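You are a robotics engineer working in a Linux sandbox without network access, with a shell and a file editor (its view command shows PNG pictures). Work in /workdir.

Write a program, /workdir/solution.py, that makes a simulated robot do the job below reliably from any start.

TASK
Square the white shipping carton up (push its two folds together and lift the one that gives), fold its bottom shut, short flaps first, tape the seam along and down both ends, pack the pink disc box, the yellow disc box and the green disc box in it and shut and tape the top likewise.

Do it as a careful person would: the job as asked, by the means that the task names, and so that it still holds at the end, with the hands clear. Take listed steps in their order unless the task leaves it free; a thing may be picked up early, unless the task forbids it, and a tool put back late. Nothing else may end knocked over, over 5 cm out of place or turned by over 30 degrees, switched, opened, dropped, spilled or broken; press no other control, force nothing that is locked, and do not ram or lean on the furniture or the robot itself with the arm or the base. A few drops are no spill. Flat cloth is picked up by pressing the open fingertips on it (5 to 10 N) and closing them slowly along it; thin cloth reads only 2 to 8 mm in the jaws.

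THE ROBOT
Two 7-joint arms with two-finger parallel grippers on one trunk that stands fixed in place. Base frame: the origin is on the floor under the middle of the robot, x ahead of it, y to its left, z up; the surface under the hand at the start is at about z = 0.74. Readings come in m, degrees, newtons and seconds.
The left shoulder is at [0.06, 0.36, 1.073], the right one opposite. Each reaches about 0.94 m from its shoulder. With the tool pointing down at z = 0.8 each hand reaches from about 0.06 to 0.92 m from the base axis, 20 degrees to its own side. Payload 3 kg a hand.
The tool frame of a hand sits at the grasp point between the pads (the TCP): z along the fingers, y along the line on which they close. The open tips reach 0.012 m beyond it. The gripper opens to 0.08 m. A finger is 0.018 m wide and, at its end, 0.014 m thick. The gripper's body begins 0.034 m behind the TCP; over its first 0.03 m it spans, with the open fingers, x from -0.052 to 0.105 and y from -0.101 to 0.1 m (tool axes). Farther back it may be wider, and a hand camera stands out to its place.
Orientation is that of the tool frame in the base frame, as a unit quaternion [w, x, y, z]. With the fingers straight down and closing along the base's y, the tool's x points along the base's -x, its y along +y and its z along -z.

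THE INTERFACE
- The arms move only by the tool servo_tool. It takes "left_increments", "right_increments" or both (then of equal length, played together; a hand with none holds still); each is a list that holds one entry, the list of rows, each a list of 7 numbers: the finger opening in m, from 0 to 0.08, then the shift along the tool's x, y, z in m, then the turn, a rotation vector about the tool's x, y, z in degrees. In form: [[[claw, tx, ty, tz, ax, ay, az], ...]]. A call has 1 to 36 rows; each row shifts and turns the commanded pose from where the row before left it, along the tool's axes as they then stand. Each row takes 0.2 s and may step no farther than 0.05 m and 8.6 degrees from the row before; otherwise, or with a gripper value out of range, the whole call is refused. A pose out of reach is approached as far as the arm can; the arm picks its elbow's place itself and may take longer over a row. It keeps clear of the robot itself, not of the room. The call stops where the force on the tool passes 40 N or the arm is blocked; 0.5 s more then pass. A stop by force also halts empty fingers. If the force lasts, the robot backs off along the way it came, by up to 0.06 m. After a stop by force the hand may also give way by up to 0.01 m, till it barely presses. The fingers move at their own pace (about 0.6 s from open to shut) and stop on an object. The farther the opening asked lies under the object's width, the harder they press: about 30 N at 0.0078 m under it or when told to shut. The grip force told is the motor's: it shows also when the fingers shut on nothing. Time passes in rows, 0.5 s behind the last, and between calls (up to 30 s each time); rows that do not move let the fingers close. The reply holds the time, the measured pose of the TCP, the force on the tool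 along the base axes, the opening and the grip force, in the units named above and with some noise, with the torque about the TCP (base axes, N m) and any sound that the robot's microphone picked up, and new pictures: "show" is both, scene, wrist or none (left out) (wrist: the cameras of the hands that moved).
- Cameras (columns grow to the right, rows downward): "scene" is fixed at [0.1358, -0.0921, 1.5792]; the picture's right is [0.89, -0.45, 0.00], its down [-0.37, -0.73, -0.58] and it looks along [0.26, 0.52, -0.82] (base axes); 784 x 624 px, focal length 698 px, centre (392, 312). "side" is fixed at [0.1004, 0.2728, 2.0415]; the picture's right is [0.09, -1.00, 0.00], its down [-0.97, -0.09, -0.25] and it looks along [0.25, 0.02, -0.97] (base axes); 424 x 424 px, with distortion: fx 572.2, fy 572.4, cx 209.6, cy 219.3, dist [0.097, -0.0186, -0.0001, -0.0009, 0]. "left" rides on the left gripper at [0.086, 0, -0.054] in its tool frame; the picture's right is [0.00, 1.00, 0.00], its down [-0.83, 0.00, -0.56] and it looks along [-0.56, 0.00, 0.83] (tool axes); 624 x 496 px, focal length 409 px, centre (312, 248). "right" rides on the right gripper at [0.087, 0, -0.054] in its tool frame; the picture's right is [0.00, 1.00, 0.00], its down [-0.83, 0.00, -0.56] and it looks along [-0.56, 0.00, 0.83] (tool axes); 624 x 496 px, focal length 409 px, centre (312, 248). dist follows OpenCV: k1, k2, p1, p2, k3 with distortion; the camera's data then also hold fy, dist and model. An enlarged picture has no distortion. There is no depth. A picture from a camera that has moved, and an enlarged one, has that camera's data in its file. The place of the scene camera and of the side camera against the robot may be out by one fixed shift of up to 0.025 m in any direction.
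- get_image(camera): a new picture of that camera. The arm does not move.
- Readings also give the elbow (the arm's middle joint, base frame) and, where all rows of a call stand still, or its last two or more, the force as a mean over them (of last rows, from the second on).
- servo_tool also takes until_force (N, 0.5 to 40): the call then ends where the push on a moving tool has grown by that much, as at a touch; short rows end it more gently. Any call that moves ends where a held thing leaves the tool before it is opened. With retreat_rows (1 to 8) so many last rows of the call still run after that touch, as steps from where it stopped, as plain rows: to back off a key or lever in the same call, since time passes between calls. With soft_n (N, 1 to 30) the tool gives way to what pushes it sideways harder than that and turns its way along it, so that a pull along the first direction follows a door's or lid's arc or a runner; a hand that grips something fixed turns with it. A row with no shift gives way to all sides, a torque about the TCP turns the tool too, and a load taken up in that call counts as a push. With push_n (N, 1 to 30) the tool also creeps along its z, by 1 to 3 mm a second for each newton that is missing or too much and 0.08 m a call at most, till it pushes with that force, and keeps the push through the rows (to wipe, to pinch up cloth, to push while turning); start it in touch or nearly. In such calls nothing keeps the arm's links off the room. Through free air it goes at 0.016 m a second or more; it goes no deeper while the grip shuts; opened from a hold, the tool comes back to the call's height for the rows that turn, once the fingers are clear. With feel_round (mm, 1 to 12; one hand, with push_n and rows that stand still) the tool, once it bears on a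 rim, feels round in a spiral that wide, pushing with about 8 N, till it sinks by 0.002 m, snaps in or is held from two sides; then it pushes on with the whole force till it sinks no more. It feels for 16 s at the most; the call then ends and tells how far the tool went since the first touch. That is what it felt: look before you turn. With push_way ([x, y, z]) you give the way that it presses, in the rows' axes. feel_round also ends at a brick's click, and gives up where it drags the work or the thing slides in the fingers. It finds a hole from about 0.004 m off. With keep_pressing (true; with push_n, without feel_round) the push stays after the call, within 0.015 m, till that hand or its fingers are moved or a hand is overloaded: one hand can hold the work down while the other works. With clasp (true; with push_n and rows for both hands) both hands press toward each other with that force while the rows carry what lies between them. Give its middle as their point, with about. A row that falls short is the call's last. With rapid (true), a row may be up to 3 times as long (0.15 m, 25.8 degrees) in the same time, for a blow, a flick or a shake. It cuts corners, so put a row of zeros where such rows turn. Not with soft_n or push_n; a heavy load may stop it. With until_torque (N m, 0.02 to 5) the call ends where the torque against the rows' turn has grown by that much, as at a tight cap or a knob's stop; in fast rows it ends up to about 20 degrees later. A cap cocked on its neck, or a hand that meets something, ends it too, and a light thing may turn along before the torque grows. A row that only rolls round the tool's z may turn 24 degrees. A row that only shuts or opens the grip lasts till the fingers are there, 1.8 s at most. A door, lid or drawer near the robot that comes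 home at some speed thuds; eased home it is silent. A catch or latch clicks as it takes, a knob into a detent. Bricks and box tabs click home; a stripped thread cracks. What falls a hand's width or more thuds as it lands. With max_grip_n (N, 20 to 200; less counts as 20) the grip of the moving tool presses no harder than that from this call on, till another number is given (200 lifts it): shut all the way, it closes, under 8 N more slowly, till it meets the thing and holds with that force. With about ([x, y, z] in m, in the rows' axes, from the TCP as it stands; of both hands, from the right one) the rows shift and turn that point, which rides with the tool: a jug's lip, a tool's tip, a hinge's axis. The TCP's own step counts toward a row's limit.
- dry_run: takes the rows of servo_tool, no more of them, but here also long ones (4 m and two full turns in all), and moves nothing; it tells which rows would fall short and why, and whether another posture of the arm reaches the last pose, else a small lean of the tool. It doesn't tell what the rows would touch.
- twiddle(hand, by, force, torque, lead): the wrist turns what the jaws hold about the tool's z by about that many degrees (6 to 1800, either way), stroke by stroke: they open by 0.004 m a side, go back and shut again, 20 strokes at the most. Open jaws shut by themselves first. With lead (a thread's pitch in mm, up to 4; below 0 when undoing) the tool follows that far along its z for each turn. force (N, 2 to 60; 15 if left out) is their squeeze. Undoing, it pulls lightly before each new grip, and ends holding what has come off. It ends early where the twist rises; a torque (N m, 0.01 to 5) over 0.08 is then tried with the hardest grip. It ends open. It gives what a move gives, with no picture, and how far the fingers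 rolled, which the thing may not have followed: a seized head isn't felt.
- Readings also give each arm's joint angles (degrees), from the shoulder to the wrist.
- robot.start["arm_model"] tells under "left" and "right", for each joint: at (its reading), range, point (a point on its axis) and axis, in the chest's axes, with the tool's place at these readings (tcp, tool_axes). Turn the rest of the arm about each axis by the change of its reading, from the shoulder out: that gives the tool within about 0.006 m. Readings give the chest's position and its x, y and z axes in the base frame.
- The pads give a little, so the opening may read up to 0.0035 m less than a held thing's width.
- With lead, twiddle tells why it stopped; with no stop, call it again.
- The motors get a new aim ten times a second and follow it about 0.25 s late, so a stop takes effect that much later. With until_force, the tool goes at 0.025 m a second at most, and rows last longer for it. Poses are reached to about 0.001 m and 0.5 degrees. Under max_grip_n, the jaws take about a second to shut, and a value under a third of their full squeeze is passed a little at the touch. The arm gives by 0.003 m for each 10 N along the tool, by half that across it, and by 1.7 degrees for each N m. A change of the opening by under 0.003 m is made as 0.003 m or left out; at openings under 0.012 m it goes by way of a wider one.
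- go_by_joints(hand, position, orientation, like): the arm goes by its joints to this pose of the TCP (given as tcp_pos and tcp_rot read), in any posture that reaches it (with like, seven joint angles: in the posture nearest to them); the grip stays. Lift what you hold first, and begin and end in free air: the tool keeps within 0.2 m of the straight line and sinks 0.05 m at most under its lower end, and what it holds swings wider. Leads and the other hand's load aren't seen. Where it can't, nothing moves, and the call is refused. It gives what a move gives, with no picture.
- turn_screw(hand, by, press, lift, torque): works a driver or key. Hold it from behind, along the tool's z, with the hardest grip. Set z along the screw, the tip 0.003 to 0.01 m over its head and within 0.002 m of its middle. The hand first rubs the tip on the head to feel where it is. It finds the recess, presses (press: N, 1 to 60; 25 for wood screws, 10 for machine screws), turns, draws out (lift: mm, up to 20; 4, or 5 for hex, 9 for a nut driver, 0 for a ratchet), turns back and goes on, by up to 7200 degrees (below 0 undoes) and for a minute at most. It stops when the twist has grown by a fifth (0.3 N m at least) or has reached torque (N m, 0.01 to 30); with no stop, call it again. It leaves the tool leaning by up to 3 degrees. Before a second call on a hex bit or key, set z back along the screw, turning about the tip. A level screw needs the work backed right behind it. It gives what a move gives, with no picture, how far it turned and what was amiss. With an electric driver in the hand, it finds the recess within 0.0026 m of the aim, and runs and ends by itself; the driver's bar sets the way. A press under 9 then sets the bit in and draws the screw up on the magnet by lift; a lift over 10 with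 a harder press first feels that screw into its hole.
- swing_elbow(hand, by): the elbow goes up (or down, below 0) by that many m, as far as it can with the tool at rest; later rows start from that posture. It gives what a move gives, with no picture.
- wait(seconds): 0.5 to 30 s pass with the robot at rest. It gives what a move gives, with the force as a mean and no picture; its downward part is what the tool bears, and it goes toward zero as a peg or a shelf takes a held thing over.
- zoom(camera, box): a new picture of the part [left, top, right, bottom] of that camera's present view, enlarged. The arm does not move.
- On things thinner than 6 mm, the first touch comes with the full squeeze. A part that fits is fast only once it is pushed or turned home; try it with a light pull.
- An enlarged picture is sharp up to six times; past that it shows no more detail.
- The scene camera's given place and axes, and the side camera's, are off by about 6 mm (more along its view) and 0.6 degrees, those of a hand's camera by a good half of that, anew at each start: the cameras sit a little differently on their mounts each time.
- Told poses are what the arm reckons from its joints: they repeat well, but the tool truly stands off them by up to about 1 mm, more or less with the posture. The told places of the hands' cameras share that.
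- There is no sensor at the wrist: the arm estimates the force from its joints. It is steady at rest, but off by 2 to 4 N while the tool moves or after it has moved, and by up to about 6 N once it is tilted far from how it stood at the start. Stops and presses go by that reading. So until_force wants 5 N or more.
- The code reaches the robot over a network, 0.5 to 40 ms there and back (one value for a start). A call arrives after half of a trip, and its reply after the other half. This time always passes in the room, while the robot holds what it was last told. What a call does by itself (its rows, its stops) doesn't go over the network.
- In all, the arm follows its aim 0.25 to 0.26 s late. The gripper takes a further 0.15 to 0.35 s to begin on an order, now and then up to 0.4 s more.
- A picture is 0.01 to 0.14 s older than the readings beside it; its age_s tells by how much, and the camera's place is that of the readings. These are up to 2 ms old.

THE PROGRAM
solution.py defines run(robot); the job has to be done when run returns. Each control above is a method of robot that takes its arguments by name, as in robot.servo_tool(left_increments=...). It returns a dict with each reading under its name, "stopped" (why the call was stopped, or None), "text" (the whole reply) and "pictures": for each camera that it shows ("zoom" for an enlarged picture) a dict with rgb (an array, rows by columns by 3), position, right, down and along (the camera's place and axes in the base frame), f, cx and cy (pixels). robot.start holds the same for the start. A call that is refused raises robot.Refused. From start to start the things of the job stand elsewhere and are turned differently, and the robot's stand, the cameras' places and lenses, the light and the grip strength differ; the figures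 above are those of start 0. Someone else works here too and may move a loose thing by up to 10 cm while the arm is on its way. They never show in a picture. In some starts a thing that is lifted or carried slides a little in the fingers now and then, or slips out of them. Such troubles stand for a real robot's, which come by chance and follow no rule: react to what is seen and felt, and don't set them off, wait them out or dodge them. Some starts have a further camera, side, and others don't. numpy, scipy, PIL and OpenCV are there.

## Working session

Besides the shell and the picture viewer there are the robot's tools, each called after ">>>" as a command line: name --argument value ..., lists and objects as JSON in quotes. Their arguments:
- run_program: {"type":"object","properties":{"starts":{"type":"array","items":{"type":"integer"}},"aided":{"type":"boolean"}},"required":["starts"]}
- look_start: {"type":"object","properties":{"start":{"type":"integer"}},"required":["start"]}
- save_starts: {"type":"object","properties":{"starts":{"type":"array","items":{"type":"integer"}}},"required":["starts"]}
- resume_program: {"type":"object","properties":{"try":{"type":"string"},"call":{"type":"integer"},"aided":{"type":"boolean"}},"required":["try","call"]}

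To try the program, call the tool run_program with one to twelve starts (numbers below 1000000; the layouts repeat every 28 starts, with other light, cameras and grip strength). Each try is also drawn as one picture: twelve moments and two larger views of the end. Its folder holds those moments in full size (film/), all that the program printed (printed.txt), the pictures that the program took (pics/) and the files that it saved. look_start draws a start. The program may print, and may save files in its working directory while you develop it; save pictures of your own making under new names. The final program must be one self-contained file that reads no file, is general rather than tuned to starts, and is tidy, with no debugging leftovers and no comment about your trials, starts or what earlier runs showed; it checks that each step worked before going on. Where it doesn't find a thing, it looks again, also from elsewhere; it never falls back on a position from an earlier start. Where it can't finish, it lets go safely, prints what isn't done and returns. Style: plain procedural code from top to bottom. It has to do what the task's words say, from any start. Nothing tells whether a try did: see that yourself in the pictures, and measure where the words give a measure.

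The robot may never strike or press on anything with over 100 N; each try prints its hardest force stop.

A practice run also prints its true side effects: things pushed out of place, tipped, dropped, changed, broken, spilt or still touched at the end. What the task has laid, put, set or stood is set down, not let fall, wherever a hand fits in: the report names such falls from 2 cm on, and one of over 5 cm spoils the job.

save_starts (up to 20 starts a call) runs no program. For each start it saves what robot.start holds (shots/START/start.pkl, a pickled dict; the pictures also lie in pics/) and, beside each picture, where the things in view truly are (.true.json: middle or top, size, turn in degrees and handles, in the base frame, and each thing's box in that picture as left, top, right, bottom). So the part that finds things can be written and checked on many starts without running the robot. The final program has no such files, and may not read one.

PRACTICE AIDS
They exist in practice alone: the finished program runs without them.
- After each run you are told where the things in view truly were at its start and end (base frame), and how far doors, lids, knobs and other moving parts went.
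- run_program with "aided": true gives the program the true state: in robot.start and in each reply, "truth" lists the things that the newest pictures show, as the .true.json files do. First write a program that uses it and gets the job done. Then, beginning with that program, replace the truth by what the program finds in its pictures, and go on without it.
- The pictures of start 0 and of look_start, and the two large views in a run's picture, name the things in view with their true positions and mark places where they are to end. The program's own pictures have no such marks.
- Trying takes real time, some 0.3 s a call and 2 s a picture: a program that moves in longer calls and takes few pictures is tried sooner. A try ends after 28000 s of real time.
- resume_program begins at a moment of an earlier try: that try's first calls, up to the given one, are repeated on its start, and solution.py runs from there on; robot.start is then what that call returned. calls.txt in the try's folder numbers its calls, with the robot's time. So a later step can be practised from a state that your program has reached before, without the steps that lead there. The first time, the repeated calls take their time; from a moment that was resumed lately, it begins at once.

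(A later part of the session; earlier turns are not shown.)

```bash
cd /workdir && cat src/paths.py; cat src/dev.py
```

```text
# ---------------------------------------------------------------- the hands' paths, for a carton that lies or stands at a pose

def smooth(keys, steps):
    """The rows of keys, with so many put between them that no column changes by more than its step."""
    keys, rows = np.array(keys, float), []
    for a, b in zip(keys, keys[1:]):
        count = max(1, int(np.ceil((np.abs(b - a) / steps).max())))
        rows += [a + (b - a) * (i + 1) / count for i in range(count)]
    return [keys[0]] + rows


def site(pose, height=0.0):
    """The point so high over a pose, and the ways ahead and to the left there."""
    return placed(height * Z, pose), heading(pose[2]), heading(pose[2] + 90)


def if_far(allowance):
    """An allowance that is made only where the work is far from the left arm."""
    return allowance * (S['lead'] == 'right')


def rim_height(packed):
    return DEPTH + (0.001 if packed else FLAP)


def fold_poses(flat, angle, lean, squeeze, shift):
    """Both hands on the folds, the sleeve opened by an angle and its lower long wall leaning on the edge that stays down."""
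    middle, _, left = site(flat)
    apex = middle + (shift - 0.03) * left
    first = apex + (0.2 * cos(lean) - squeeze / 2) * left + (0.2 * sin(lean) + 0.0047) * Z
    second = apex - (0.14 * cos(angle - lean) - squeeze / 2) * left + (0.14 * sin(angle - lean) + 0.003) * Z
    return (tip_at(first, frame(leaning(-left, max(0, angle - lean - 22)), -left), 0.04, (0.009, 0, 0.0085)),
            tip_at(second, frame(leaning(left, min(0.55 * lean, 30, 20 + (angle - lean) / 2)), -left), 0.04, (-0.009, 0, 0.005)))


def fold_paths(flat, keys, steps=(4, 3, 0.0033, 0.01)):
    return [list(path) for path in zip(*(fold_poses(flat, *key) for key in smooth(keys, steps)))]


OPENING = [(2, 0, -0.02, 0), (2, 0, 0.017, 0), (6, 0, 0.021, 0), (12, 0, 0.019, 0), (20, 0, 0.016, 0), (45, 25, 0.01, 0),
           (90, 53, 0.004, 0.02), (128, 68, 0.003, 0.04)]
EASING = [OPENING[-1], (105, 72, 0.002, 0.1), (85, 72, 0, 0.12), (75, 70, -0.004, 0.12)]


def standing_path(lying, place, shut, pitch):
    """A hand pinches the lying carton's right long flap, and turns it up about its middle on the way to its place.
    The steeper it points down, the lower it takes the flap, to stay clear of the short flap on top.
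    Hanging from that flap, a skewed sleeve sags nearly square."""
    middle, ahead, left = site(lying, LENGTH * cos(lying[3]))
    up = rot(ahead, -lying[3]) @ Z
    pinch = middle - WIDTH * left + np.interp(pitch, (25, 45), (0.062, 0.035)) * up - (DEPTH / 2 + FLAP - 0.018) * ahead
    axes = frame(ahead * cos(pitch) - up * sin(pitch), up)

    def carried(share, height):
        turn = rot(Z, wrap(place[2] - lying[2]) * share) @ rot(left, 90 * share) @ rot(ahead, lying[3] * share)
        centre = middle + (placed(0.75 * WIDTH * sin(lying[3]) * X, place) - middle) * share
        return np.array([*centre[:2], TABLE + height]) + turn @ (pinch - middle), turn @ axes, 0.0

    def lowest(share):
        return LENGTH * cos(90 * share) + (rim_height(shut) - DEPTH / 2) * sin(90 * share)

    swing = [carried(0, lowest(0) + 0.025)] + [carried(s, lowest(s) + 0.025) for s in np.linspace(0.1, 1, 10)]
    down, off = carried(1, lowest(1)), carried(1, lowest(1) + 0.05)[:2] + (0.04,)
    return [(pinch - 0.05 * ahead, axes, 0.06), (pinch, axes, 0.06)] + swing + [down, off]


def standing_paths(lying, place, shut):
    return [(hand, standing_path(lying, place, shut, pitch)) for hand in HANDS[::-1] for pitch in (25, 35, 45)]


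def short_flap_path(pose, packed, end, deepest):
    """Shut fingers behind the short flap at an end. The hand is turned so that its camera misses the long flap."""
    rim, ahead, _ = site(pose, rim_height(packed) - 0.0035)
    inward, path = -end * ahead, []
    aside = SIDE[S['lead']] * np.cross(inward, Z)
    for angle in range(-20, deepest + 1, 5):
        axes = rot(np.cross(inward, Z), 15 + 15 * np.clip(angle / 90, 0, 1)) @ frame(-Z, aside * cos(24) - inward * sin(24))
        flap, behind = sin(angle) * inward + cos(angle) * Z, sin(angle) * Z - cos(angle) * inward
        path.append(tip_at(rim - LENGTH * inward + 0.05 * flap + 0.016 * behind + 0.01 * aside, axes, 0.0, (0, 0, 0.003)))
    return path


LONG_FLAP_WAY = [(0, 0.0695), (0.0176, 0.0657), (0.0338, 0.0585), (0.0467, 0.0467),
                 (0.051, 0.032), (0.05, 0.018), (0.048, 0.0085)]
SPREAD_FLAP_WAY = [(-0.09, 0.032), (-0.055, 0.032), (-0.035, 0.048), (-0.016, 0.062)]
SPREADING_WAY = [(0.017, 0.052), (0, 0.051), (-0.02, 0.045), (-0.035, 0.031), (-0.045, 0.01), (-0.045, -0.014)]


def long_flap_paths(pose, packed):
    """The lead hand's pose on the short flaps with its way from there, its way over its long flap, and the other hand's."""
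    rim, _, left = site(pose, rim_height(packed))
    way, own = (SPREAD_FLAP_WAY if packed else [(-0.03, 0.069)]) + LONG_FLAP_WAY, SIDE[S['lead']] * left
    first, second = ([tip_at(rim + (WIDTH - inward) * out + height * Z, frame(leaning(-out, 45), out), 0.08)
                      for inward, height in way] for out in (-own, own))
    keeping = tip_at(rim + 0.038 * own - 0.006 * Z, frame(-Z, own), 0.08)
    return [keeping, raised(keeping, 0.1), raised(second[0], 0.11 - way[0][1])], second, first


def spreading_paths(pose):
    rim, _, left = site(pose, rim_height(True))
    return [[tip_at(rim + (WIDTH - inward) * out + height * Z, frame(leaning(-out, 15 + if_far(10)), out), 0.0)
             for inward, height in SPREADING_WAY] for out in (left, -left)]


ROLLER = np.array([0.141, -0.0505, 0.029])
GRIP = np.array([-0.031, -0.0185, 0.032]), frame(leaning(X, -12), -X)
WALL_HEIGHTS = (-0.008, -0.025, -0.04)
DOWN = WALL_HEIGHTS[-1]


def gun_grasp(gun):
    return placed(GRIP[0] - 0.008 * X, gun), rot(Z, gun[2]) @ GRIP[1], 0.046


def gun_peek(name, gun, grasp):
    """The pose near a grasp from which the hand sees most of the gun."""
    up, ahead = (0.15, 0.15) if 'fallen' in name else (0.11, 0.05)
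    return moved(grasp, up * Z + ahead * heading(gun[2]))


def turning_path(gun, place, side):
    """The fingers hold the end of the fallen gun's handle like a hinge. They raise it about its roller end till it hangs,
    take it to the place, lean it forward and lay it down on its right face. The hand's camera is on one side or the other."""
    def hinge(pose, face, angle, lean, lift=0.0):
        way, handle = heading(pose[2]), rot(Y, angle) @ (-0.288, -0.018 * face, 0.028)
        return placed(handle + (0.153, 0, lift), pose), frame(leaning(way, lean), side * face * way), 0.0

    up = [hinge(gun, -1, angle, 0) for angle in range(0, 71, 10)] + [hinge(gun, -1, 84, 15, 0.09)]
    down = [hinge(place, 1, 78, 35, 0.09)] + [hinge(place, 1, angle, 0.45 * angle) for angle in range(78, -1, -13)]
    return [up[0][:2] + (0.046,)] + up[1:] + down


def roll_grasp(name, gun, tilt, lean):
    """Jaws across the top of the roll, with the gun tilted so far toward standing on an edge."""
    up = unit(ON_EDGE[name])
    ahead = unit(X - up * up[0])
    point, axes = HUB - 0.0245 * Z + 0.04 * up - 0.012 * ahead, frame(ahead * sin(lean) - up * cos(lean), -ahead)
    return placed(on_edge(point, name, tilt), gun), rot(Z, gun[2]) @ rot(np.cross(up, Z), tilt) @ axes, 0.0


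def gun_press(name, gun, askew, lean, off):
    """Open fingertips on the gun's side plate or astride the boss of its hub, over the roll's middle or so far off it."""
    way = heading(gun[2] + askew)
    point, opening = (np.array([0.033, 0, 0.057]), 0.026) if 'fallen' in name else (HUB + 0.003 * Z, 0.044)
    return tip_at(placed(point, gun) - off * way, frame(leaning(way, lean), way), opening, TIP - 0.009 * np.sign(lean) * X)


def rolling(top, ahead, way, height, lean):
    """The hand pose that has the roller's axle so far toward the seam's near end and so high, the gun leaning that way."""
    right = np.cross(ahead, Z)
    axes = rot(right, lean) @ np.column_stack([-Z, ahead, right])
    return top - way * ahead + height * Z + axes @ (GRIP[0] - ROLLER), axes @ GRIP[1], 0.0


def taping_path(pose, packed):
    """The right hand's way in outline, in step with holding_path."""
    top, ahead, _ = site(pose, rim_height(packed) + 0.0015)
    keys = [(-0.13, DOWN, 5), (-0.1, 0.01, 5)] + [(0, 0.01, -18)] * 6
    keys += [(0.1, 0.01, 36), (0.12, -0.01, 76), (0.115, DOWN, 76), (0.115, DOWN, 30)]
    return [rolling(top, ahead, *key) for key in keys]


def holding_path(pose, packed):
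    """The left hand presses astride the seam at its near end, and later, out of the gun's way, beside the tape."""
    top, ahead, left = site(pose, rim_height(packed) - 0.0025)
    near = tip_at(top - 0.075 * ahead + if_far(20) * 0.00015 * Z, frame(leaning(ahead, if_far(20)), -ahead), 0.045)
    beside = top + 0.03 * ahead + 0.052 * left - 0.002 * packed * Z
    side = tip_at(beside, frame(leaning(-left, 40), left), 0.05, (0.009, 0, 0.012))
    return [near, raised(near, 0.06), (near[0] + 0.08 * Z + 0.17 * left + 0.02 * ahead, near[1], 0.05),
            (side[0] + 0.08 * Z + 0.08 * left,) + side[1:], raised(side, 0.02), side]


def clasp_poses(pose, place, tilt, lift, press, steep):
    """Both hands with the edge of a pad on a long wall, as only the pads grip card; their other fingers are over the shut end.
    The carton is tilted toward its far end by so many degrees, and as far on its way to the place.
    While it is upright, the wrists are so steeply above and behind the pads."""
    at = np.array(pose[:3]) + np.r_[np.subtract(place[:2], pose[:2]), wrap(place[2] - pose[2])] * tilt / 90
    middle, ahead, left = site(at, (DEPTH / 2 + FLAP) * cos(tilt) + (LENGTH + 0.0015) * sin(tilt) + lift)
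    point, wrist = (rot(left, tilt) @ v for v in (0.022 * Z - 0.015 * ahead, sin(steep) * Z - cos(steep) * ahead))
    poses = []
    for inward in (-left, left):
        R = frame(inward * cos(33) - wrist * sin(33), np.cross(wrist, left))
        pad = 0, -0.04 * np.sign(R[:, 1] @ wrist), 0.012
        poses.append(tip_at(middle + point + (press - WIDTH - 0.0015) * inward, R, 0.08, pad))
    return poses


def lying_place(place):
    return np.r_[placed(if_far(0.025 * Y - 0.015 * X), place)[:2], place[2] + if_far(18)]


def clasping_paths(pose, steep):
    return [[moved(beside, 0.1 * Z + 0.05 * heading(pose[2])), beside] for beside in clasp_poses(pose, pose, 0, 0, -0.025, steep)]


def tipping_paths(pose, place, press, steep=50):
    keys = [(tilt, 0.006) for tilt in range(0, 91, 10)] + [(90, -0.001)]
    return [list(path) for path in zip(*(clasp_poses(pose, place, *key, press, steep) for key in keys))]


def tipping_outline(pose, place, steep=50):
    return [first + path[::3] for first, path in zip(clasping_paths(pose, steep), tipping_paths(pose, place, 0, steep))]


SLOTS = [(0.036, 0.027), (0.036, -0.027), (-0.036, 0.027), (-0.036, -0.027)]
BOX_GRIP = 2 * BOX[2] - 0.005
PEEK = 0.06


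def slot_pose(pose, slot):
    """The hand holds a box, a little off its middle, on the carton's floor, with its camera inside the flaps."""
    return placed(np.array([*slot, 0.0062 + BOX_GRIP]), pose), frame(-Z, -np.sign(slot[0]) * heading(pose[2])), 0.0


def box_grasp(box, askew=0, off=0.012, lean=0):
    way = heading(box[2] + askew)
    return placed(np.array([off, 0, BOX_GRIP]), box), frame(leaning(way, lean), way), 0.08 if askew else 0.056


def top_press(box, askew, lean):
    """Open fingertips on top of a lying box."""
    way = heading(box[2] + askew)
    return tip_at(placed(2 * LYING_BOX[2] * Z, box), frame(leaning(way, lean), way), 0.036, TIP - 0.009 * (lean > 0) * X)


def edge_grasp(box):
    """The hand leans back over an edge of a lying box, and takes it across its whole width."""
    return placed(np.array([-0.023, 0, 0.021]), box), frame(leaning(heading(box[2]), 45), heading(box[2])), 0.08


def righting_path(box, place):
    """That edge is turned to the top on the way to the place."""
    grasp, middle = edge_grasp(box), placed(LYING_BOX[2] * Z, box)

    def carried(share, height):
        turn = rot(Z, share * (place[2] - box[2])) @ rot(heading(box[2] + 90), 90 * share)
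        return placed(height * Z, box + share * (place - box)) + turn @ (grasp[0] - middle), turn @ grasp[1], 0.0

    return [grasp] + [carried(share, 0.13) for share in np.linspace(0, 1, 6)] + [carried(1, BOX[2])]


import pickle, time, builtins
_LOG = open('log.txt', 'w')
def print(*a):
    t = ' '.join(str(x) for x in a)
    if t.startswith(('Trouble', 'It has not', 'Cannot', 'The hands stay')): t = 'SNAG ' + t
    if t.startswith('Not done'): t = 'FAILED ' + t[10:].split(';')[0]
    if t.startswith('The carton is packed'): t = 'DONE t=%.0f' % S['reply']['time_s']
    _LOG.write(t + '\n'); _LOG.flush()
def I(v): return ','.join('%d' % round(x) for x in v)
KNOWN = ('time_s', 'left_', 'right_', 'chest', 'left joints allow', 'right joints allow', 'stops so far', 'hardest press', 'force stops')
def trace(hands, rows):
    r = S['reply']; S['calls'] = S.get('calls', 0) + 1
    if 'wall' in S:
        gap = (S['wall'][1] - arm_balls('left', joints('left')[None])[0] @ S['wall'][0] - BALL_RADII)[LINKS:WRIST].min()
        if 'left' in hands and (gap < 0.025 or S.get('qlog')): print('     ?? t=%.1f wall gap %d q=%s p=%s' % (r['time_s'], gap * 1e3, I(joints('left')), I(measured('left')[0] * 1e3)))
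    for h in hands:
        if h in S.get('before', {}) and not r['stopped'] and not S.get('offline'):
            q, (p, R) = S['before'][h][0][None], S['before'][h][1]
            for row in rows[h + '_increments'][0]:
                p, R = p + R @ row[1:4], R @ Rotation.from_rotvec(row[4:], degrees=True).as_matrix()
                q = arm_solve(h, q, p, R, 2)[0]
            if np.abs(q[0] - joints(h)).max() > 15: print('     ?? t=%.1f %s drift from %s to %s not %s' % (r['time_s'], h, I(S['before'][h][0]), I(joints(h)), I(q[0])))
    for l in r['text'].split('\n'):
        if l and not l.startswith(KNOWN) and not (l.startswith('heard') and 'rip' in l) and 'as much as was asked' not in l: print('     !! t=%.1f' % r['time_s'], l[:130])
def trace_plan(hand, rank, byj, track):
    off = np.abs(track[0] - joints(hand)).max()
    if S.get('plans', 1) and (rank > 1.5 or off > 10 or S.get('plans') == 2 and rank > 0.6): print('   reach', hand, 'rank %.1f' % rank, 'J' if byj else 's', I(track[0]), '->', I(track[-1]), '| now ' + I(joints(hand)) if off > 10 else '')
def note(tag, *hands, q=False):
    r = S['reply']; s = '[%s] t=%.1f' % (tag, r['time_s'])
    for h in hands:
        s += ' | %s p=%s e=%s F=%s' % (h[0].upper(), I(measured(h)[0] * 1000), I((measured(h)[0] - S[h][0]) * 1000), I(force(h)))
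        if S[h][2] < 0.005: s += ' g=%.1f' % (jaws(h) * 1000)
        if q: s += ' q=%s' % I(joints(h))
    print(s)
def save(name, pic):
    cv2.imwrite(name + '.png', pic['rgb'][:, :, ::-1]); pickle.dump(pic, open(name + '.pkl', 'wb'))
def truth(r):
    T = {}
    for t in r.get('truth') or []:
        n = t['name'].replace('white shipping carton', 'C').strip()
        if n == 'disc box': T.setdefault('boxes', []).append(t)
        else: T[n] = t
    return T
def brief(T):
    s = ''
    for k, t in T.items():
        if k != 'boxes' and 'now' in t and abs(t['now']) > 1.5 and k not in ('C back wall',) and not (k == 'C left wall' and 'C right wall' in T): s += ' %s=%.0f' % (''.join(w[0] for w in k.split()[1:]), t['now'])
    for k in S.get('watch', ('C',)):
        for t in (T.get(k, []) if k == 'boxes' else [T[k]] if k in T else []):
            s += ' | %s %s yaw %d tilt %s' % (k[:3], I(np.array(t.get('centre', t.get('top'))) * 1000), t.get('yaw'), t.get('tilt'))
    return s
def snap(tag='', cam='side', keep=True):
    r = S['robot'].get_image(camera=cam); T = truth(r); S['n'] = S.get('n', 0) + 1
    if keep: save('s%02d_%s' % (S['n'], tag), r['pictures'][cam])
    print('   <%s>' % tag + brief(T))
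    return T
def zoomP(cam, P, half, tag):
    c = S.setdefault('cams', {}).get(cam) or S['robot'].get_image(camera=cam)['pictures'][cam]; S['cams'][cam] = c
    d = np.array(P) - c['position']; u = c['cx'] + c['f'] * (d @ c['right']) / (d @ c['along']); v = c['cy'] + c['f'] * (d @ c['down']) / (d @ c['along'])
    r = S['robot'].zoom(camera=cam, box=[max(0, int(u - half)), max(0, int(v - half)), int(u + half), int(v + half)]); S['n'] = S.get('n', 0) + 1
    save('s%02d_%s' % (S['n'], tag), r['pictures']['zoom'])
def resume(robot, start=22):
    s0 = pickle.load(open('/workdir/shots/%d/start.pkl' % start, 'rb'))
    for k in ('arm_model', 'chest position'): robot.start.setdefault(k, s0[k])
    begin(robot)
    for h in HANDS:
        if robot.start[h + '_finger_force'] > 10: S[h] = S[h][:2] + (0.0,)
def true_pose(name, T, guess):
    if name in BOXES and T.get('boxes'):
        b = min(T['boxes'], key=lambda b: np.linalg.norm(np.array(b['centre'][:2]) - guess[:2])); return np.r_[b['centre'][:2], b['yaw']]
    if 'tape gun' in name and 'red tape gun' in T: return np.r_[T['red tape gun']['centre'][:2], T['red tape gun']['yaw']]
    if name == 'flat carton' and 'C' in T: c = T['C']; return np.r_[(np.array(c['centre']) + 0.07 * heading(c['yaw']))[:2], c['yaw'] + 90]
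    if name.split()[-1] in ('carton', 'sleeve') and 'C' in T and 'C back wall' in T:
        a, b = np.array(T['C']['centre']), np.array(T['C back wall']['centre']); return np.r_[(a + b)[:2] / 2, T['C']['yaw'] if abs(a[2] - b[2]) < .01 and T['C'].get('tilt', 0) % 180 < 45 or 1 else 0]
def judge(name, pose, share, tag='see'):
    T = S.get('T', {}); t = true_pose(name, T, pose); K = np.r_[1e3, 1e3, np.ones(len(pose) - 2)]
    if not S.get('mute'): print('  %s %s %s q%.2f' % (tag, ''.join(w[:4] for w in name.split()), I(pose * K), share), '' if t is None else 'err ' + I(np.r_[(pose[:2] - t[:2]) * 1e3, wrap(pose[2] - t[2], 90)]))
class Spy:
    """keeps the truth and pictures of the newest looks"""
    def __init__(s, robot): s.r = robot; s.last = None
    def __getattr__(s, k):
        f = getattr(s.r, k)
        if k in ('start', 'Refused'): return f
        def g(**a):
            if k == 'servo_tool': S['before'] = {h: (joints(h), measured(h)) for h in HANDS}
            r = f(**a); S['ncalls'] = S.get('ncalls', 0) + 1
            if k == 'get_image':
                if s.last != k: S['T'] = {}; S['g'] = S.get('g', 0) + 1; S['pics'] = {}
                t = truth(r); t['boxes'] = S['T'].get('boxes', []) + t.get('boxes', []); S['T'].update(t); S['pics'].update(r['pictures'])
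                if not S.get('offline'): pickle.dump((S['pics'], S['T'], {k: S.get(k) for k in KEEP}), open('g%02d.pkl' % S['g'], 'wb'))
            s.last = k
            return r
        return g
KEEP = ('at', 'mounts', 'casts', 'inward', 'corner', 'wall', 'work', 'form', 'held', 'lead')
def mark(words):
    k = S['k'] = S['k'] + 1
    if k > LAST: return False
    print('== %d %s t=%.0f call=%d g=%d cpu=%.0f' % (k, words, S['reply']['time_s'], S.get('ncalls', 0), S.get('g', 0), time.process_time()))
    if not S.get('offline'): pickle.dump({n: v for n, v in S.items() if n not in ('robot', 'reply', 'pics', 'gaps', 'cams', 'views')}, open('state%02d.pkl' % k, 'wb'))
    return True
def trouble():
    if 'log' in S: print(S.pop('log'))
    snap('snag', 'scene'); note('snag', 'left', 'right', q=True)
def gun_check():
    if not S.get('guncheck'): return
    t = truth(S['robot'].get_image(camera='right')).get('red tape gun')
    if t: print('   gun: tcp in gun axes', np.round((measured('right')[0] - t['centre']) @ rot(Z, t['yaw']) * 1e3 + (0, 0, 29), 1), 'tilt', t['tilt'], 'yaw off', round(wrap(azimuth(-S['right'][1][:, 0]) - t['yaw']), 1), 'grip', S['reply']['right_finger_force'], 'told', np.round((S['right'][0] - placed(0 * Z, S['at']['tape gun'])) @ rot(Z, S['at']['tape gun'][2]) * 1e3, 1))
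S['guncheck'] = 1
def gun_now():
    t = [truth(S['robot'].get_image(camera=c)).get('red tape gun') for c in ('left', 'right')]; t = t[0] or t[1]
    print('     gun', t and (I(np.array(t['centre']) * 1e3), t['yaw'], t['tilt'], I((np.array(t['handles'][0]) - measured('right')[0]) * 1e3)), 'p', I(measured('right')[0] * 1e3), 'F', I(force('right')), 'g%.1f' % (jaws('right') * 1e3))
```

>>> run_program --starts '[123,124,125,126,127,128,129,130,131,132,133,137]'

```text
start 123: the program ran to its end; ended at 1108 s after 459 calls; force stops 0; side effects: none; picture: runs/121_start123/film.png
truly, at the start (base frame, m): disc box middle [0.403, 0.439, 0.778], turned 133.0 degrees; white shipping carton inside top [0.593, 0.224, 0.813], turned -129.0 degrees; disc box middle [0.47, 0.312, 0.778], turned 47.0 degrees; disc box middle [0.679, 0.365, 0.778], turned 43.0 degrees; white shipping carton back top flap middle [0.607, 0.033, 0.75], turned to 0.0 degrees (shut 90.0, open 0.0); white shipping carton right top flap middle [0.586, 0.012, 0.744], turned to -0.0 degrees (shut 90.0, open 0.0); red tape gun middle [0.523, -0.144, 0.769], turned 17.0 degrees; white shipping carton back wall middle [0.54, 0.087, 0.75], turned to 178.0 degrees (shut 90.0, open 0.0); white shipping carton right wall middle [0.521, 0.063, 0.744], turned to 2.0 degrees (shut 90.0, open 0.0); white shipping carton front top flap middle [0.694, 0.143, 0.741], turned to 0.0 degrees (shut 90.0, open 0.0); white shipping carton left top flap middle [0.71, 0.168, 0.747], turned to 0.0 degrees (shut 90.0, open 0.0); white shipping carton left wall middle [0.646, 0.22, 0.747], turned to 2.0 degrees (shut 90.0, open 0.0); white shipping carton back bottom flap middle [0.473, 0.14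, 0.75], turned to 0.0 degrees (shut 90.0, open 0.0); white shipping carton right bottom flap middle [0.457, 0.114, 0.744], turned to -0.0 degrees (shut 90.0, open 0.0); leaflet middle [0.921, 0.193, 0.873], turned -91.0 degrees; white shipping carton front bottom flap middle [0.561, 0.249, 0.741], turned to 0.0 degrees (shut 90.0, open 0.0)
truly, at the end (base frame, m): white shipping carton middle [0.553, 0.181, 0.791], turned 1.0 degrees; disc box middle [0.599, 0.137, 0.784], turned 2.0 degrees; white shipping carton inside top [0.554, 0.109, 0.747], turned 1.0 degrees; disc box middle [0.598, 0.082, 0.784], turned -179.0 degrees; disc box middle [0.509, 0.135, 0.784], turned -179.0 degrees; white shipping carton left top flap middle [0.488, 0.108, 0.838], turned to 90.0 degrees (shut 90.0, open 0.0); white shipping carton back top flap middle [0.555, 0.073, 0.841], turned to 90.1 degrees (shut 90.0, open 0.0); white shipping carton front top flap middle [0.553, 0.145, 0.841], turned to 90.3 degrees (shut 90.0, open 0.0); white shipping carton back wall middle [0.556, 0.038, 0.791], turned to 90.2 degrees (shut 90.0, open 0.0); white shipping carton left wall middle [0.453, 0.107, 0.791], turned to 89.8 degrees (shut 90.0, open 0.0)
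truly, parts that move: white shipping carton back top flap turns from 90 (shut) to 0 (open) degrees: 0 at the start, -107.1 to 90.4 on the way, 90.1 at the end; white shipping carton right top flap turns from 90 (shut) to 0 (open) degrees: -0 at the start, -0 to 100.5 on the way, 90 at the end; white shipping carton back wall turns from 90 (shut) to 0 (open) degrees: 178 at the start, 48.9 to 178 on the way, 90.2 at the end; white shipping carton right wall turns from 90 (shut) to 0 (open) degrees: 2 at the start, 2 to 131.1 on the way, 89.8 at the end; white shipping carton front top flap turns from 90 (shut) to 0 (open) degrees: 0 at the start, -107 to 90.3 on the way, 90.3 at the end; white shipping carton left top flap turns from 90 (shut) to 0 (open) degrees: 0 at the start, 0 to 101.9 on the way, 90 at the end; white shipping carton left wall turns from 90 (shut) to 0 (open) degrees: 2 at the start, 2 to 131.1 on the way, 89.8 at the end; white shipping carton back bottom flap turns from 90 (shut) to 0 (open) degrees: 0 at the start, -1.8 to 90.3 on the way, 90 at the end
The carton is packed and taped.

start 124: the program ran to its end; ended at 1050 s after 433 calls; force stops 0; side effects: none; picture: runs/121_start124/film.png
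truly, at the start (base frame, m): white shipping carton middle [0.705, 0.19, 0.741], turned -87.0 degrees; disc box middle [0.534, 0.45, 0.778], turned 178.0 degrees; white shipping carton inside top [0.66, 0.188, 0.813], turned -87.0 degrees; disc box middle [0.732, 0.378, 0.778], turned -105.0 degrees; disc box middle [0.643, 0.363, 0.778], turned -45.0 degrees; white shipping carton back bottom flap middle [0.628, 0.046, 0.75], turned to 0.0 degrees (shut 90.0, open 0.0); white shipping carton right bottom flap middle [0.633, 0.016, 0.744], turned to -0.0 degrees (shut 90.0, open 0.0); white shipping carton back wall middle [0.713, 0.051, 0.75], turned to 178.0 degrees (shut 90.0, open 0.0); red tape gun middle [0.63, -0.136, 0.769], turned 5.0 degrees; white shipping carton right wall middle [0.715, 0.02, 0.744], turned to 2.0 degrees (shut 90.0, open 0.0); white shipping carton back top flap middle [0.798, 0.056, 0.75], turned to 0.0 degrees (shut 90.0, open 0.0); white shipping carton right top flap middle [0.797, 0.026, 0.744], turned to -0.0 degrees (shut 90.0, open 0.0); white shipping carton front bottom flap middle [0.62, 0.185, 0.741], turned to 0.0 degrees (shut 90.0, open 0.0); white shipping carton left bottom flap middle [0.621, 0.216, 0.747], turned to 0.0 degrees (shut 90.0, open 0.0); white shipping carton left wall middle [0.703, 0.22, 0.747], turned to 2.0 degrees (shut 90.0, open 0.0); white shipping carton front top flap middle [0.79, 0.195, 0.741], turned to 0.0 degrees (shut 90.0, open 0.0)
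truly, at the end (base frame, m): white shipping carton middle [0.558, 0.161, 0.791], turned 1.0 degrees; disc box middle [0.608, 0.119, 0.784], turned -178.0 degrees; white shipping carton inside top [0.559, 0.089, 0.747], turned 1.0 degrees; disc box middle [0.609, 0.065, 0.784], turned 2.0 degrees; disc box middle [0.51, 0.116, 0.784], turned -178.0 degrees; white shipping carton left top flap middle [0.493, 0.087, 0.838], turned to 90.0 degrees (shut 90.0, open 0.0); white shipping carton back top flap middle [0.56, 0.053, 0.841], turned to 90.1 degrees (shut 90.0, open 0.0); white shipping carton front top flap middle [0.559, 0.125, 0.841], turned to 90.3 degrees (shut 90.0, open 0.0); white shipping carton back wall middle [0.561, 0.017, 0.791], turned to 90.1 degrees (shut 90.0, open 0.0); white shipping carton left wall middle [0.458, 0.086, 0.791], turned to 89.9 degrees (shut 90.0, open 0.0); white shipping carton right top flap middle [0.626, 0.091, 0.838], turned to 90.0 degrees (shut 90.0, open 0.0)
truly, parts that move: white shipping carton back bottom flap turns from 90 (shut) to 0 (open) degrees: 0 at the start, -1.7 to 90.3 on the way, 90 at the end; white shipping carton right bottom flap turns from 90 (shut) to 0 (open) degrees: -0 at the start, -0 to 108.3 on the way, 89.7 at the end; white shipping carton back wall turns from 90 (shut) to 0 (open) degrees: 178 at the start, 48.5 to 178 on the way, 90.1 at the end; white shipping carton right wall turns from 90 (shut) to 0 (open) degrees: 2 at the start, 2 to 131.5 on the way, 89.9 at the end; white shipping carton back top flap turns from 90 (shut) to 0 (open) degrees: 0 at the start, -109.4 to 90.4 on the way, 90.1 at the end; white shipping carton right top flap turns from 90 (shut) to 0 (open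) degrees: -0 at the start, -0 to 99.5 on the way, 90 at the end; white shipping carton front bottom flap turns from 90 (shut) to 0 (open) degrees: 0 at the start, -1.5 to 90.3 on the way, 90 at the end; white shipping carton left bottom flap turns from 90 (shut) to 0 (open) degrees: 0 at the start, 0 to 105.3 on the way, 89.7 at the end
The carton is packed and taped.

start 125: the program ran to its end; ended at 1030 s after 430 calls; force stops 0; side effects: none; picture: runs/121_start125/film.png
truly, at the start (base frame, m): white shipping carton middle [0.517, 0.187, 0.741], turned -95.0 degrees; disc box middle [0.562, 0.36, 0.778], turned 152.0 degrees; white shipping carton inside top [0.472, 0.19, 0.813], turned -95.0 degrees; disc box middle [0.51, 0.474, 0.778], turned 35.0 degrees; disc box middle [0.72, 0.268, 0.778], turned -90.0 degrees; white shipping carton back wall middle [0.505, 0.047, 0.75], turned to 178.0 degrees (shut 90.0, open 0.0); white shipping carton back bottom flap middle [0.42, 0.054, 0.75], turned to 0.0 degrees (shut 90.0, open 0.0); white shipping carton right wall middle [0.502, 0.017, 0.744], turned to 2.0 degrees (shut 90.0, open 0.0); white shipping carton right bottom flap middle [0.421, 0.024, 0.744], turned to -0.0 degrees (shut 90.0, open 0.0); white shipping carton back top flap middle [0.59, 0.04, 0.75], turned to 0.0 degrees (shut 90.0, open 0.0); white shipping carton right top flap middle [0.584, 0.01, 0.744], turned to -0.0 degrees (shut 90.0, open 0.0); white shipping carton front bottom flap middle [0.432, 0.194, 0.741], turned to 0.0 degrees (shut 90.0, open 0.0); white shipping carton left wall middle [0.519, 0.217, 0.747], turned to 2.0 degrees (shut 90.0, open 0.0); white shipping carton left bottom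 flap middle [0.438, 0.224, 0.747], turned to 0.0 degrees (shut 90.0, open 0.0); white shipping carton front top flap middle [0.602, 0.179, 0.741], turned to 0.0 degrees (shut 90.0, open 0.0); white shipping carton left top flap middle [0.601, 0.21, 0.747], turned to 0.0 degrees (shut 90.0, open 0.0)
truly, at the end (base frame, m): white shipping carton middle [0.518, 0.143, 0.791], turned 0.0 degrees; disc box middle [0.564, 0.097, 0.784], turned 179.0 degrees; white shipping carton inside top [0.518, 0.071, 0.747], turned 0.0 degrees; disc box middle [0.565, 0.043, 0.784], turned 0.0 degrees; disc box middle [0.47, 0.096, 0.784], turned 180.0 degrees; white shipping carton back top flap middle [0.518, 0.035, 0.841], turned to 90.1 degrees (shut 90.0, open 0.0); white shipping carton left top flap middle [0.452, 0.071, 0.838], turned to 90.0 degrees (shut 90.0, open 0.0); white shipping carton front top flap middle [0.518, 0.107, 0.841], turned to 90.3 degrees (shut 90.0, open 0.0); white shipping carton right top flap middle [0.584, 0.071, 0.838], turned to 90.0 degrees (shut 90.0, open 0.0); white shipping carton back wall middle [0.519, -0.001, 0.791], turned to 90.2 degrees (shut 90.0, open 0.0); white shipping carton left wall middle [0.417, 0.071, 0.791], turned to 89.8 degrees (shut 90.0, open 0.0)
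truly, parts that move: white shipping carton back wall turns from 90 (shut) to 0 (open) degrees: 178 at the start, 48 to 178 on the way, 90.2 at the end; white shipping carton back bottom flap turns from 90 (shut) to 0 (open) degrees: 0 at the start, -1.7 to 90.3 on the way, 90 at the end; white shipping carton right wall turns from 90 (shut) to 0 (open) degrees: 2 at the start, 2 to 132 on the way, 89.8 at the end; white shipping carton right bottom flap turns from 90 (shut) to 0 (open) degrees: -0 at the start, -0 to 108 on the way, 89.7 at the end; white shipping carton back top flap turns from 90 (shut) to 0 (open) degrees: 0 at the start, -107.1 to 90.4 on the way, 90.1 at the end; white shipping carton right top flap turns from 90 (shut) to 0 (open) degrees: -0 at the start, -0 to 101.8 on the way, 90 at the end; white shipping carton front bottom flap turns from 90 (shut) to 0 (open) degrees: 0 at the start, -1.5 to 90.3 on the way, 90 at the end; white shipping carton left wall turns from 90 (shut) to 0 (open) degrees: 2 at the start, 2 to 132 on the way, 89.8 at the end
The carton is packed and taped.

start 126: the program ran to its end; ended at 1119 s after 476 calls; force stops 0; side effects: none; picture: runs/121_start126/film.png
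truly, at the start (base frame, m): white shipping carton middle [0.554, 0.197, 0.741], turned -64.0 degrees; disc box middle [0.476, 0.435, 0.778], turned -168.0 degrees; white shipping carton inside top [0.514, 0.177, 0.813], turned -64.0 degrees; disc box middle [0.597, 0.514, 0.778], turned -165.0 degrees; disc box middle [0.699, 0.489, 0.778], turned 118.0 degrees; white shipping carton back bottom flap middle [0.539, 0.034, 0.75], turned to 0.0 degrees (shut 90.0, open 0.0); white shipping carton right bottom flap middle [0.555, 0.008, 0.744], turned to -0.0 degrees (shut 90.0, open 0.0); white shipping carton front bottom flap middle [0.477, 0.159, 0.741], turned to 0.0 degrees (shut 90.0, open 0.0); white shipping carton left bottom flap middle [0.467, 0.188, 0.747], turned to 0.0 degrees (shut 90.0, open 0.0); white shipping carton back wall middle [0.616, 0.072, 0.75], turned to 178.0 degrees (shut 90.0, open 0.0); white shipping carton right wall middle [0.629, 0.044, 0.744], turned to 2.0 degrees (shut 90.0, open 0.0); white shipping carton left wall middle [0.541, 0.224, 0.747], turned to 2.0 degrees (shut 90.0, open 0.0); red tape gun middle [0.615, -0.102, 0.769], turned -2.0 degrees; white shipping carton back top flap middle [0.692, 0.109, 0.75], turned to 0.0 degrees (shut 90.0, open 0.0); white shipping carton right top flap middle [0.702, 0.081, 0.744], turned to -0.0 degrees (shut 90.0, open 0.0); white shipping carton front top flap middle [0.63, 0.235, 0.741], turned to 0.0 degrees (shut 90.0, open 0.0)
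truly, at the end (base frame, m): white shipping carton middle [0.564, 0.191, 0.791], turned -3.0 degrees; disc box middle [0.609, 0.143, 0.784], turned -4.0 degrees; white shipping carton inside top [0.56, 0.12, 0.747], turned -3.0 degrees; disc box middle [0.607, 0.091, 0.784], turned -4.0 degrees; disc box middle [0.511, 0.149, 0.784], turned 177.0 degrees; white shipping carton left top flap middle [0.494, 0.124, 0.838], turned to 90.0 degrees (shut 90.0, open 0.0); white shipping carton back top flap middle [0.558, 0.084, 0.841], turned to 90.1 degrees (shut 90.0, open 0.0); white shipping carton front top flap middle [0.562, 0.156, 0.841], turned to 90.3 degrees (shut 90.0, open 0.0); white shipping carton back wall middle [0.556, 0.048, 0.791], turned to 90.2 degrees (shut 90.0, open 0.0); white shipping carton left wall middle [0.458, 0.126, 0.791], turned to 89.8 degrees (shut 90.0, open 0.0); white shipping carton right top flap middle [0.626, 0.116, 0.838], turned to 90.0 degrees (shut 90.0, open 0.0)
truly, parts that move: white shipping carton back bottom flap turns from 90 (shut) to 0 (open) degrees: 0 at the start, -1.8 to 90.3 on the way, 90 at the end; white shipping carton right bottom flap turns from 90 (shut) to 0 (open) degrees: -0 at the start, -0 to 106.4 on the way, 89.7 at the end; white shipping carton front bottom flap turns from 90 (shut) to 0 (open) degrees: 0 at the start, -1.5 to 90.3 on the way, 90 at the end; white shipping carton left bottom flap turns from 90 (shut) to 0 (open) degrees: 0 at the start, 0 to 108.3 on the way, 89.7 at the end; white shipping carton back wall turns from 90 (shut) to 0 (open) degrees: 178 at the start, 48.3 to 178 on the way, 90.2 at the end; white shipping carton right wall turns from 90 (shut) to 0 (open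) degrees: 2 at the start, 2 to 131.7 on the way, 89.8 at the end; white shipping carton left wall turns from 90 (shut) to 0 (open) degrees: 2 at the start, 2 to 131.7 on the way, 89.8 at the end; white shipping carton back top flap turns from 90 (shut) to 0 (open) degrees: 0 at the start, -106.3 to 90.3 on the way, 90.1 at the end
Trouble while trying to pack the yellow box: the fingers do not get round the yellow.
It has not worked to pack the yellow box.
The carton is packed and taped.

start 127: the program ran to its end; ended at 1055 s after 425 calls; force stops 0; side effects: none; picture: runs/121_start127/film.png
truly, at the start (base frame, m): white shipping carton middle [0.616, 0.177, 0.741], turned -89.0 degrees; disc box middle [0.369, 0.404, 0.778], turned -144.0 degrees; white shipping carton inside top [0.571, 0.176, 0.813], turned -89.0 degrees; disc box middle [0.529, 0.37, 0.778], turned -178.0 degrees; disc box middle [0.673, 0.362, 0.778], turned 105.0 degrees; white shipping carton back wall middle [0.618, 0.037, 0.75], turned to 178.0 degrees (shut 90.0, open 0.0); white shipping carton right wall middle [0.619, 0.007, 0.744], turned to 2.0 degrees (shut 90.0, open 0.0); white shipping carton back top flap middle [0.704, 0.039, 0.75], turned to 0.0 degrees (shut 90.0, open 0.0); white shipping carton right top flap middle [0.701, 0.008, 0.744], turned to -0.0 degrees (shut 90.0, open 0.0); white shipping carton left bottom flap middle [0.533, 0.205, 0.747], turned to 0.0 degrees (shut 90.0, open 0.0); white shipping carton back bottom flap middle [0.533, 0.035, 0.75], turned to 0.0 degrees (shut 90.0, open 0.0); white shipping carton right bottom flap middle [0.537, 0.005, 0.744], turned to -0.0 degrees (shut 90.0, open 0.0); red tape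 gun middle [0.561, -0.201, 0.769], turned 11.0 degrees; white shipping carton front bottom flap middle [0.53, 0.175, 0.741], turned to 0.0 degrees (shut 90.0, open 0.0); white shipping carton left wall middle [0.615, 0.207, 0.747], turned to 2.0 degrees (shut 90.0, open 0.0); leaflet middle [0.901, 0.151, 0.873], turned -89.0 degrees
truly, at the end (base frame, m): white shipping carton middle [0.542, 0.143, 0.791], turned 0.0 degrees; disc box middle [0.592, 0.097, 0.784], turned -1.0 degrees; white shipping carton inside top [0.541, 0.072, 0.747], turned 0.0 degrees; disc box middle [0.592, 0.043, 0.784], turned 0.0 degrees; disc box middle [0.492, 0.1, 0.784], turned 0.0 degrees; white shipping carton back top flap middle [0.541, 0.036, 0.841], turned to 90.1 degrees (shut 90.0, open 0.0); white shipping carton left top flap middle [0.475, 0.072, 0.838], turned to 90.0 degrees (shut 90.0, open 0.0); white shipping carton front top flap middle [0.542, 0.108, 0.841], turned to 90.3 degrees (shut 90.0, open 0.0); white shipping carton back wall middle [0.541, 0.0, 0.791], turned to 90.2 degrees (shut 90.0, open 0.0); white shipping carton right top flap middle [0.608, 0.071, 0.838], turned to 90.0 degrees (shut 90.0, open 0.0); white shipping carton left wall middle [0.44, 0.072, 0.791], turned to 89.8 degrees (shut 90.0, open 0.0)
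truly, parts that move: white shipping carton back wall turns from 90 (shut) to 0 (open) degrees: 178 at the start, 48.4 to 178 on the way, 90.2 at the end; white shipping carton right wall turns from 90 (shut) to 0 (open) degrees: 2 at the start, 2 to 131.6 on the way, 89.8 at the end; white shipping carton back top flap turns from 90 (shut) to 0 (open) degrees: 0 at the start, -106.8 to 90.3 on the way, 90.1 at the end; white shipping carton right top flap turns from 90 (shut) to 0 (open) degrees: -0 at the start, -0 to 101.8 on the way, 90 at the end; white shipping carton left bottom flap turns from 90 (shut) to 0 (open) degrees: 0 at the start, 0 to 108.7 on the way, 89.7 at the end; white shipping carton back bottom flap turns from 90 (shut) to 0 (open) degrees: 0 at the start, -1.5 to 90.3 on the way, 90 at the end; white shipping carton right bottom flap turns from 90 (shut) to 0 (open) degrees: -0 at the start, -0 to 107 on the way, 89.7 at the end; white shipping carton front bottom flap turns from 90 (shut) to 0 (open) degrees: 0 at the start, -1.5 to 90.3 on the way, 90 at the end
The carton is packed and taped.

start 128: the program ran to its end; ended at 1070 s after 456 calls; force stops 0; side effects: none; picture: runs/121_start128/film.png
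truly, at the start (base frame, m): white shipping carton middle [0.614, 0.145, 0.741], turned -89.0 degrees; disc box middle [0.677, 0.457, 0.778], turned -19.0 degrees; white shipping carton inside top [0.569, 0.144, 0.813], turned -89.0 degrees; disc box middle [0.486, 0.396, 0.778], turned 99.0 degrees; disc box middle [0.634, 0.346, 0.778], turned 15.0 degrees; white shipping carton back wall middle [0.616, 0.005, 0.75], turned to 178.0 degrees (shut 90.0, open 0.0); white shipping carton back top flap middle [0.701, 0.006, 0.75], turned to 0.0 degrees (shut 90.0, open 0.0); white shipping carton back bottom flap middle [0.53, 0.004, 0.75], turned to 0.0 degrees (shut 90.0, open 0.0); white shipping carton right bottom flap middle [0.534, -0.026, 0.744], turned to -0.0 degrees (shut 90.0, open 0.0); white shipping carton front top flap middle [0.699, 0.146, 0.741], turned to 0.0 degrees (shut 90.0, open 0.0); red tape gun middle [0.745, -0.212, 0.769], turned 5.0 degrees; white shipping carton left wall middle [0.613, 0.175, 0.747], turned to 2.0 degrees (shut 90.0, open 0.0); white shipping carton left top flap middle [0.695, 0.176, 0.747], turned to 0.0 degrees (shut 90.0, open 0.0); white shipping carton front bottom flap middle [0.528, 0.144, 0.741], turned to 0.0 degrees (shut 90.0, open 0.0); white shipping carton left bottom flap middle [0.531, 0.174, 0.747], turned to 0.0 degrees (shut 90.0, open 0.0); leaflet middle [0.941, 0.174, 0.873], turned -108.0 degrees
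truly, at the end (base frame, m): white shipping carton middle [0.556, 0.159, 0.791], turned 1.0 degrees; disc box middle [0.602, 0.113, 0.784], turned 0.0 degrees; white shipping carton inside top [0.557, 0.088, 0.747], turned 1.0 degrees; disc box middle [0.605, 0.06, 0.784], turned -180.0 degrees; disc box middle [0.514, 0.113, 0.784], turned 1.0 degrees; white shipping carton left top flap middle [0.491, 0.087, 0.838], turned to 90.0 degrees (shut 90.0, open 0.0); white shipping carton back top flap middle [0.558, 0.052, 0.841], turned to 90.1 degrees (shut 90.0, open 0.0); white shipping carton front top flap middle [0.557, 0.124, 0.841], turned to 90.3 degrees (shut 90.0, open 0.0); white shipping carton back wall middle [0.559, 0.016, 0.791], turned to 90.1 degrees (shut 90.0, open 0.0); white shipping carton right top flap middle [0.624, 0.089, 0.838], turned to 90.0 degrees (shut 90.0, open 0.0); white shipping carton left wall middle [0.456, 0.086, 0.791], turned to 89.9 degrees (shut 90.0, open 0.0)
truly, parts that move: white shipping carton back wall turns from 90 (shut) to 0 (open) degrees: 178 at the start, 48.4 to 178 on the way, 90.1 at the end; white shipping carton back top flap turns from 90 (shut) to 0 (open) degrees: 0 at the start, -106.3 to 90.3 on the way, 90.1 at the end; white shipping carton back bottom flap turns from 90 (shut) to 0 (open) degrees: 0 at the start, -1.8 to 90.3 on the way, 90 at the end; white shipping carton right bottom flap turns from 90 (shut) to 0 (open) degrees: -0 at the start, -0 to 105 on the way, 89.7 at the end; white shipping carton front top flap turns from 90 (shut) to 0 (open) degrees: 0 at the start, -107.3 to 90.3 on the way, 90.3 at the end; white shipping carton left wall turns from 90 (shut) to 0 (open)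 degrees: 2 at the start, 2 to 131.6 on the way, 89.9 at the end; white shipping carton left top flap turns from 90 (shut) to 0 (open) degrees: 0 at the start, 0 to 101.9 on the way, 90 at the end; white shipping carton front bottom flap turns from 90 (shut) to 0 (open) degrees: 0 at the start, -1.5 to 90.3 on the way, 90 at the end
Trouble while trying to pack the pink box: a move was stopped: stopped in row 12 (left hand): the held thing left the tool; the commanded pose is now the measured one.
It has not worked to pack the pink box.
The carton is packed and taped.

start 129: the program ran to its end; ended at 1093 s after 449 calls; force stops 0; side effects: none; picture: runs/121_start129/film.png
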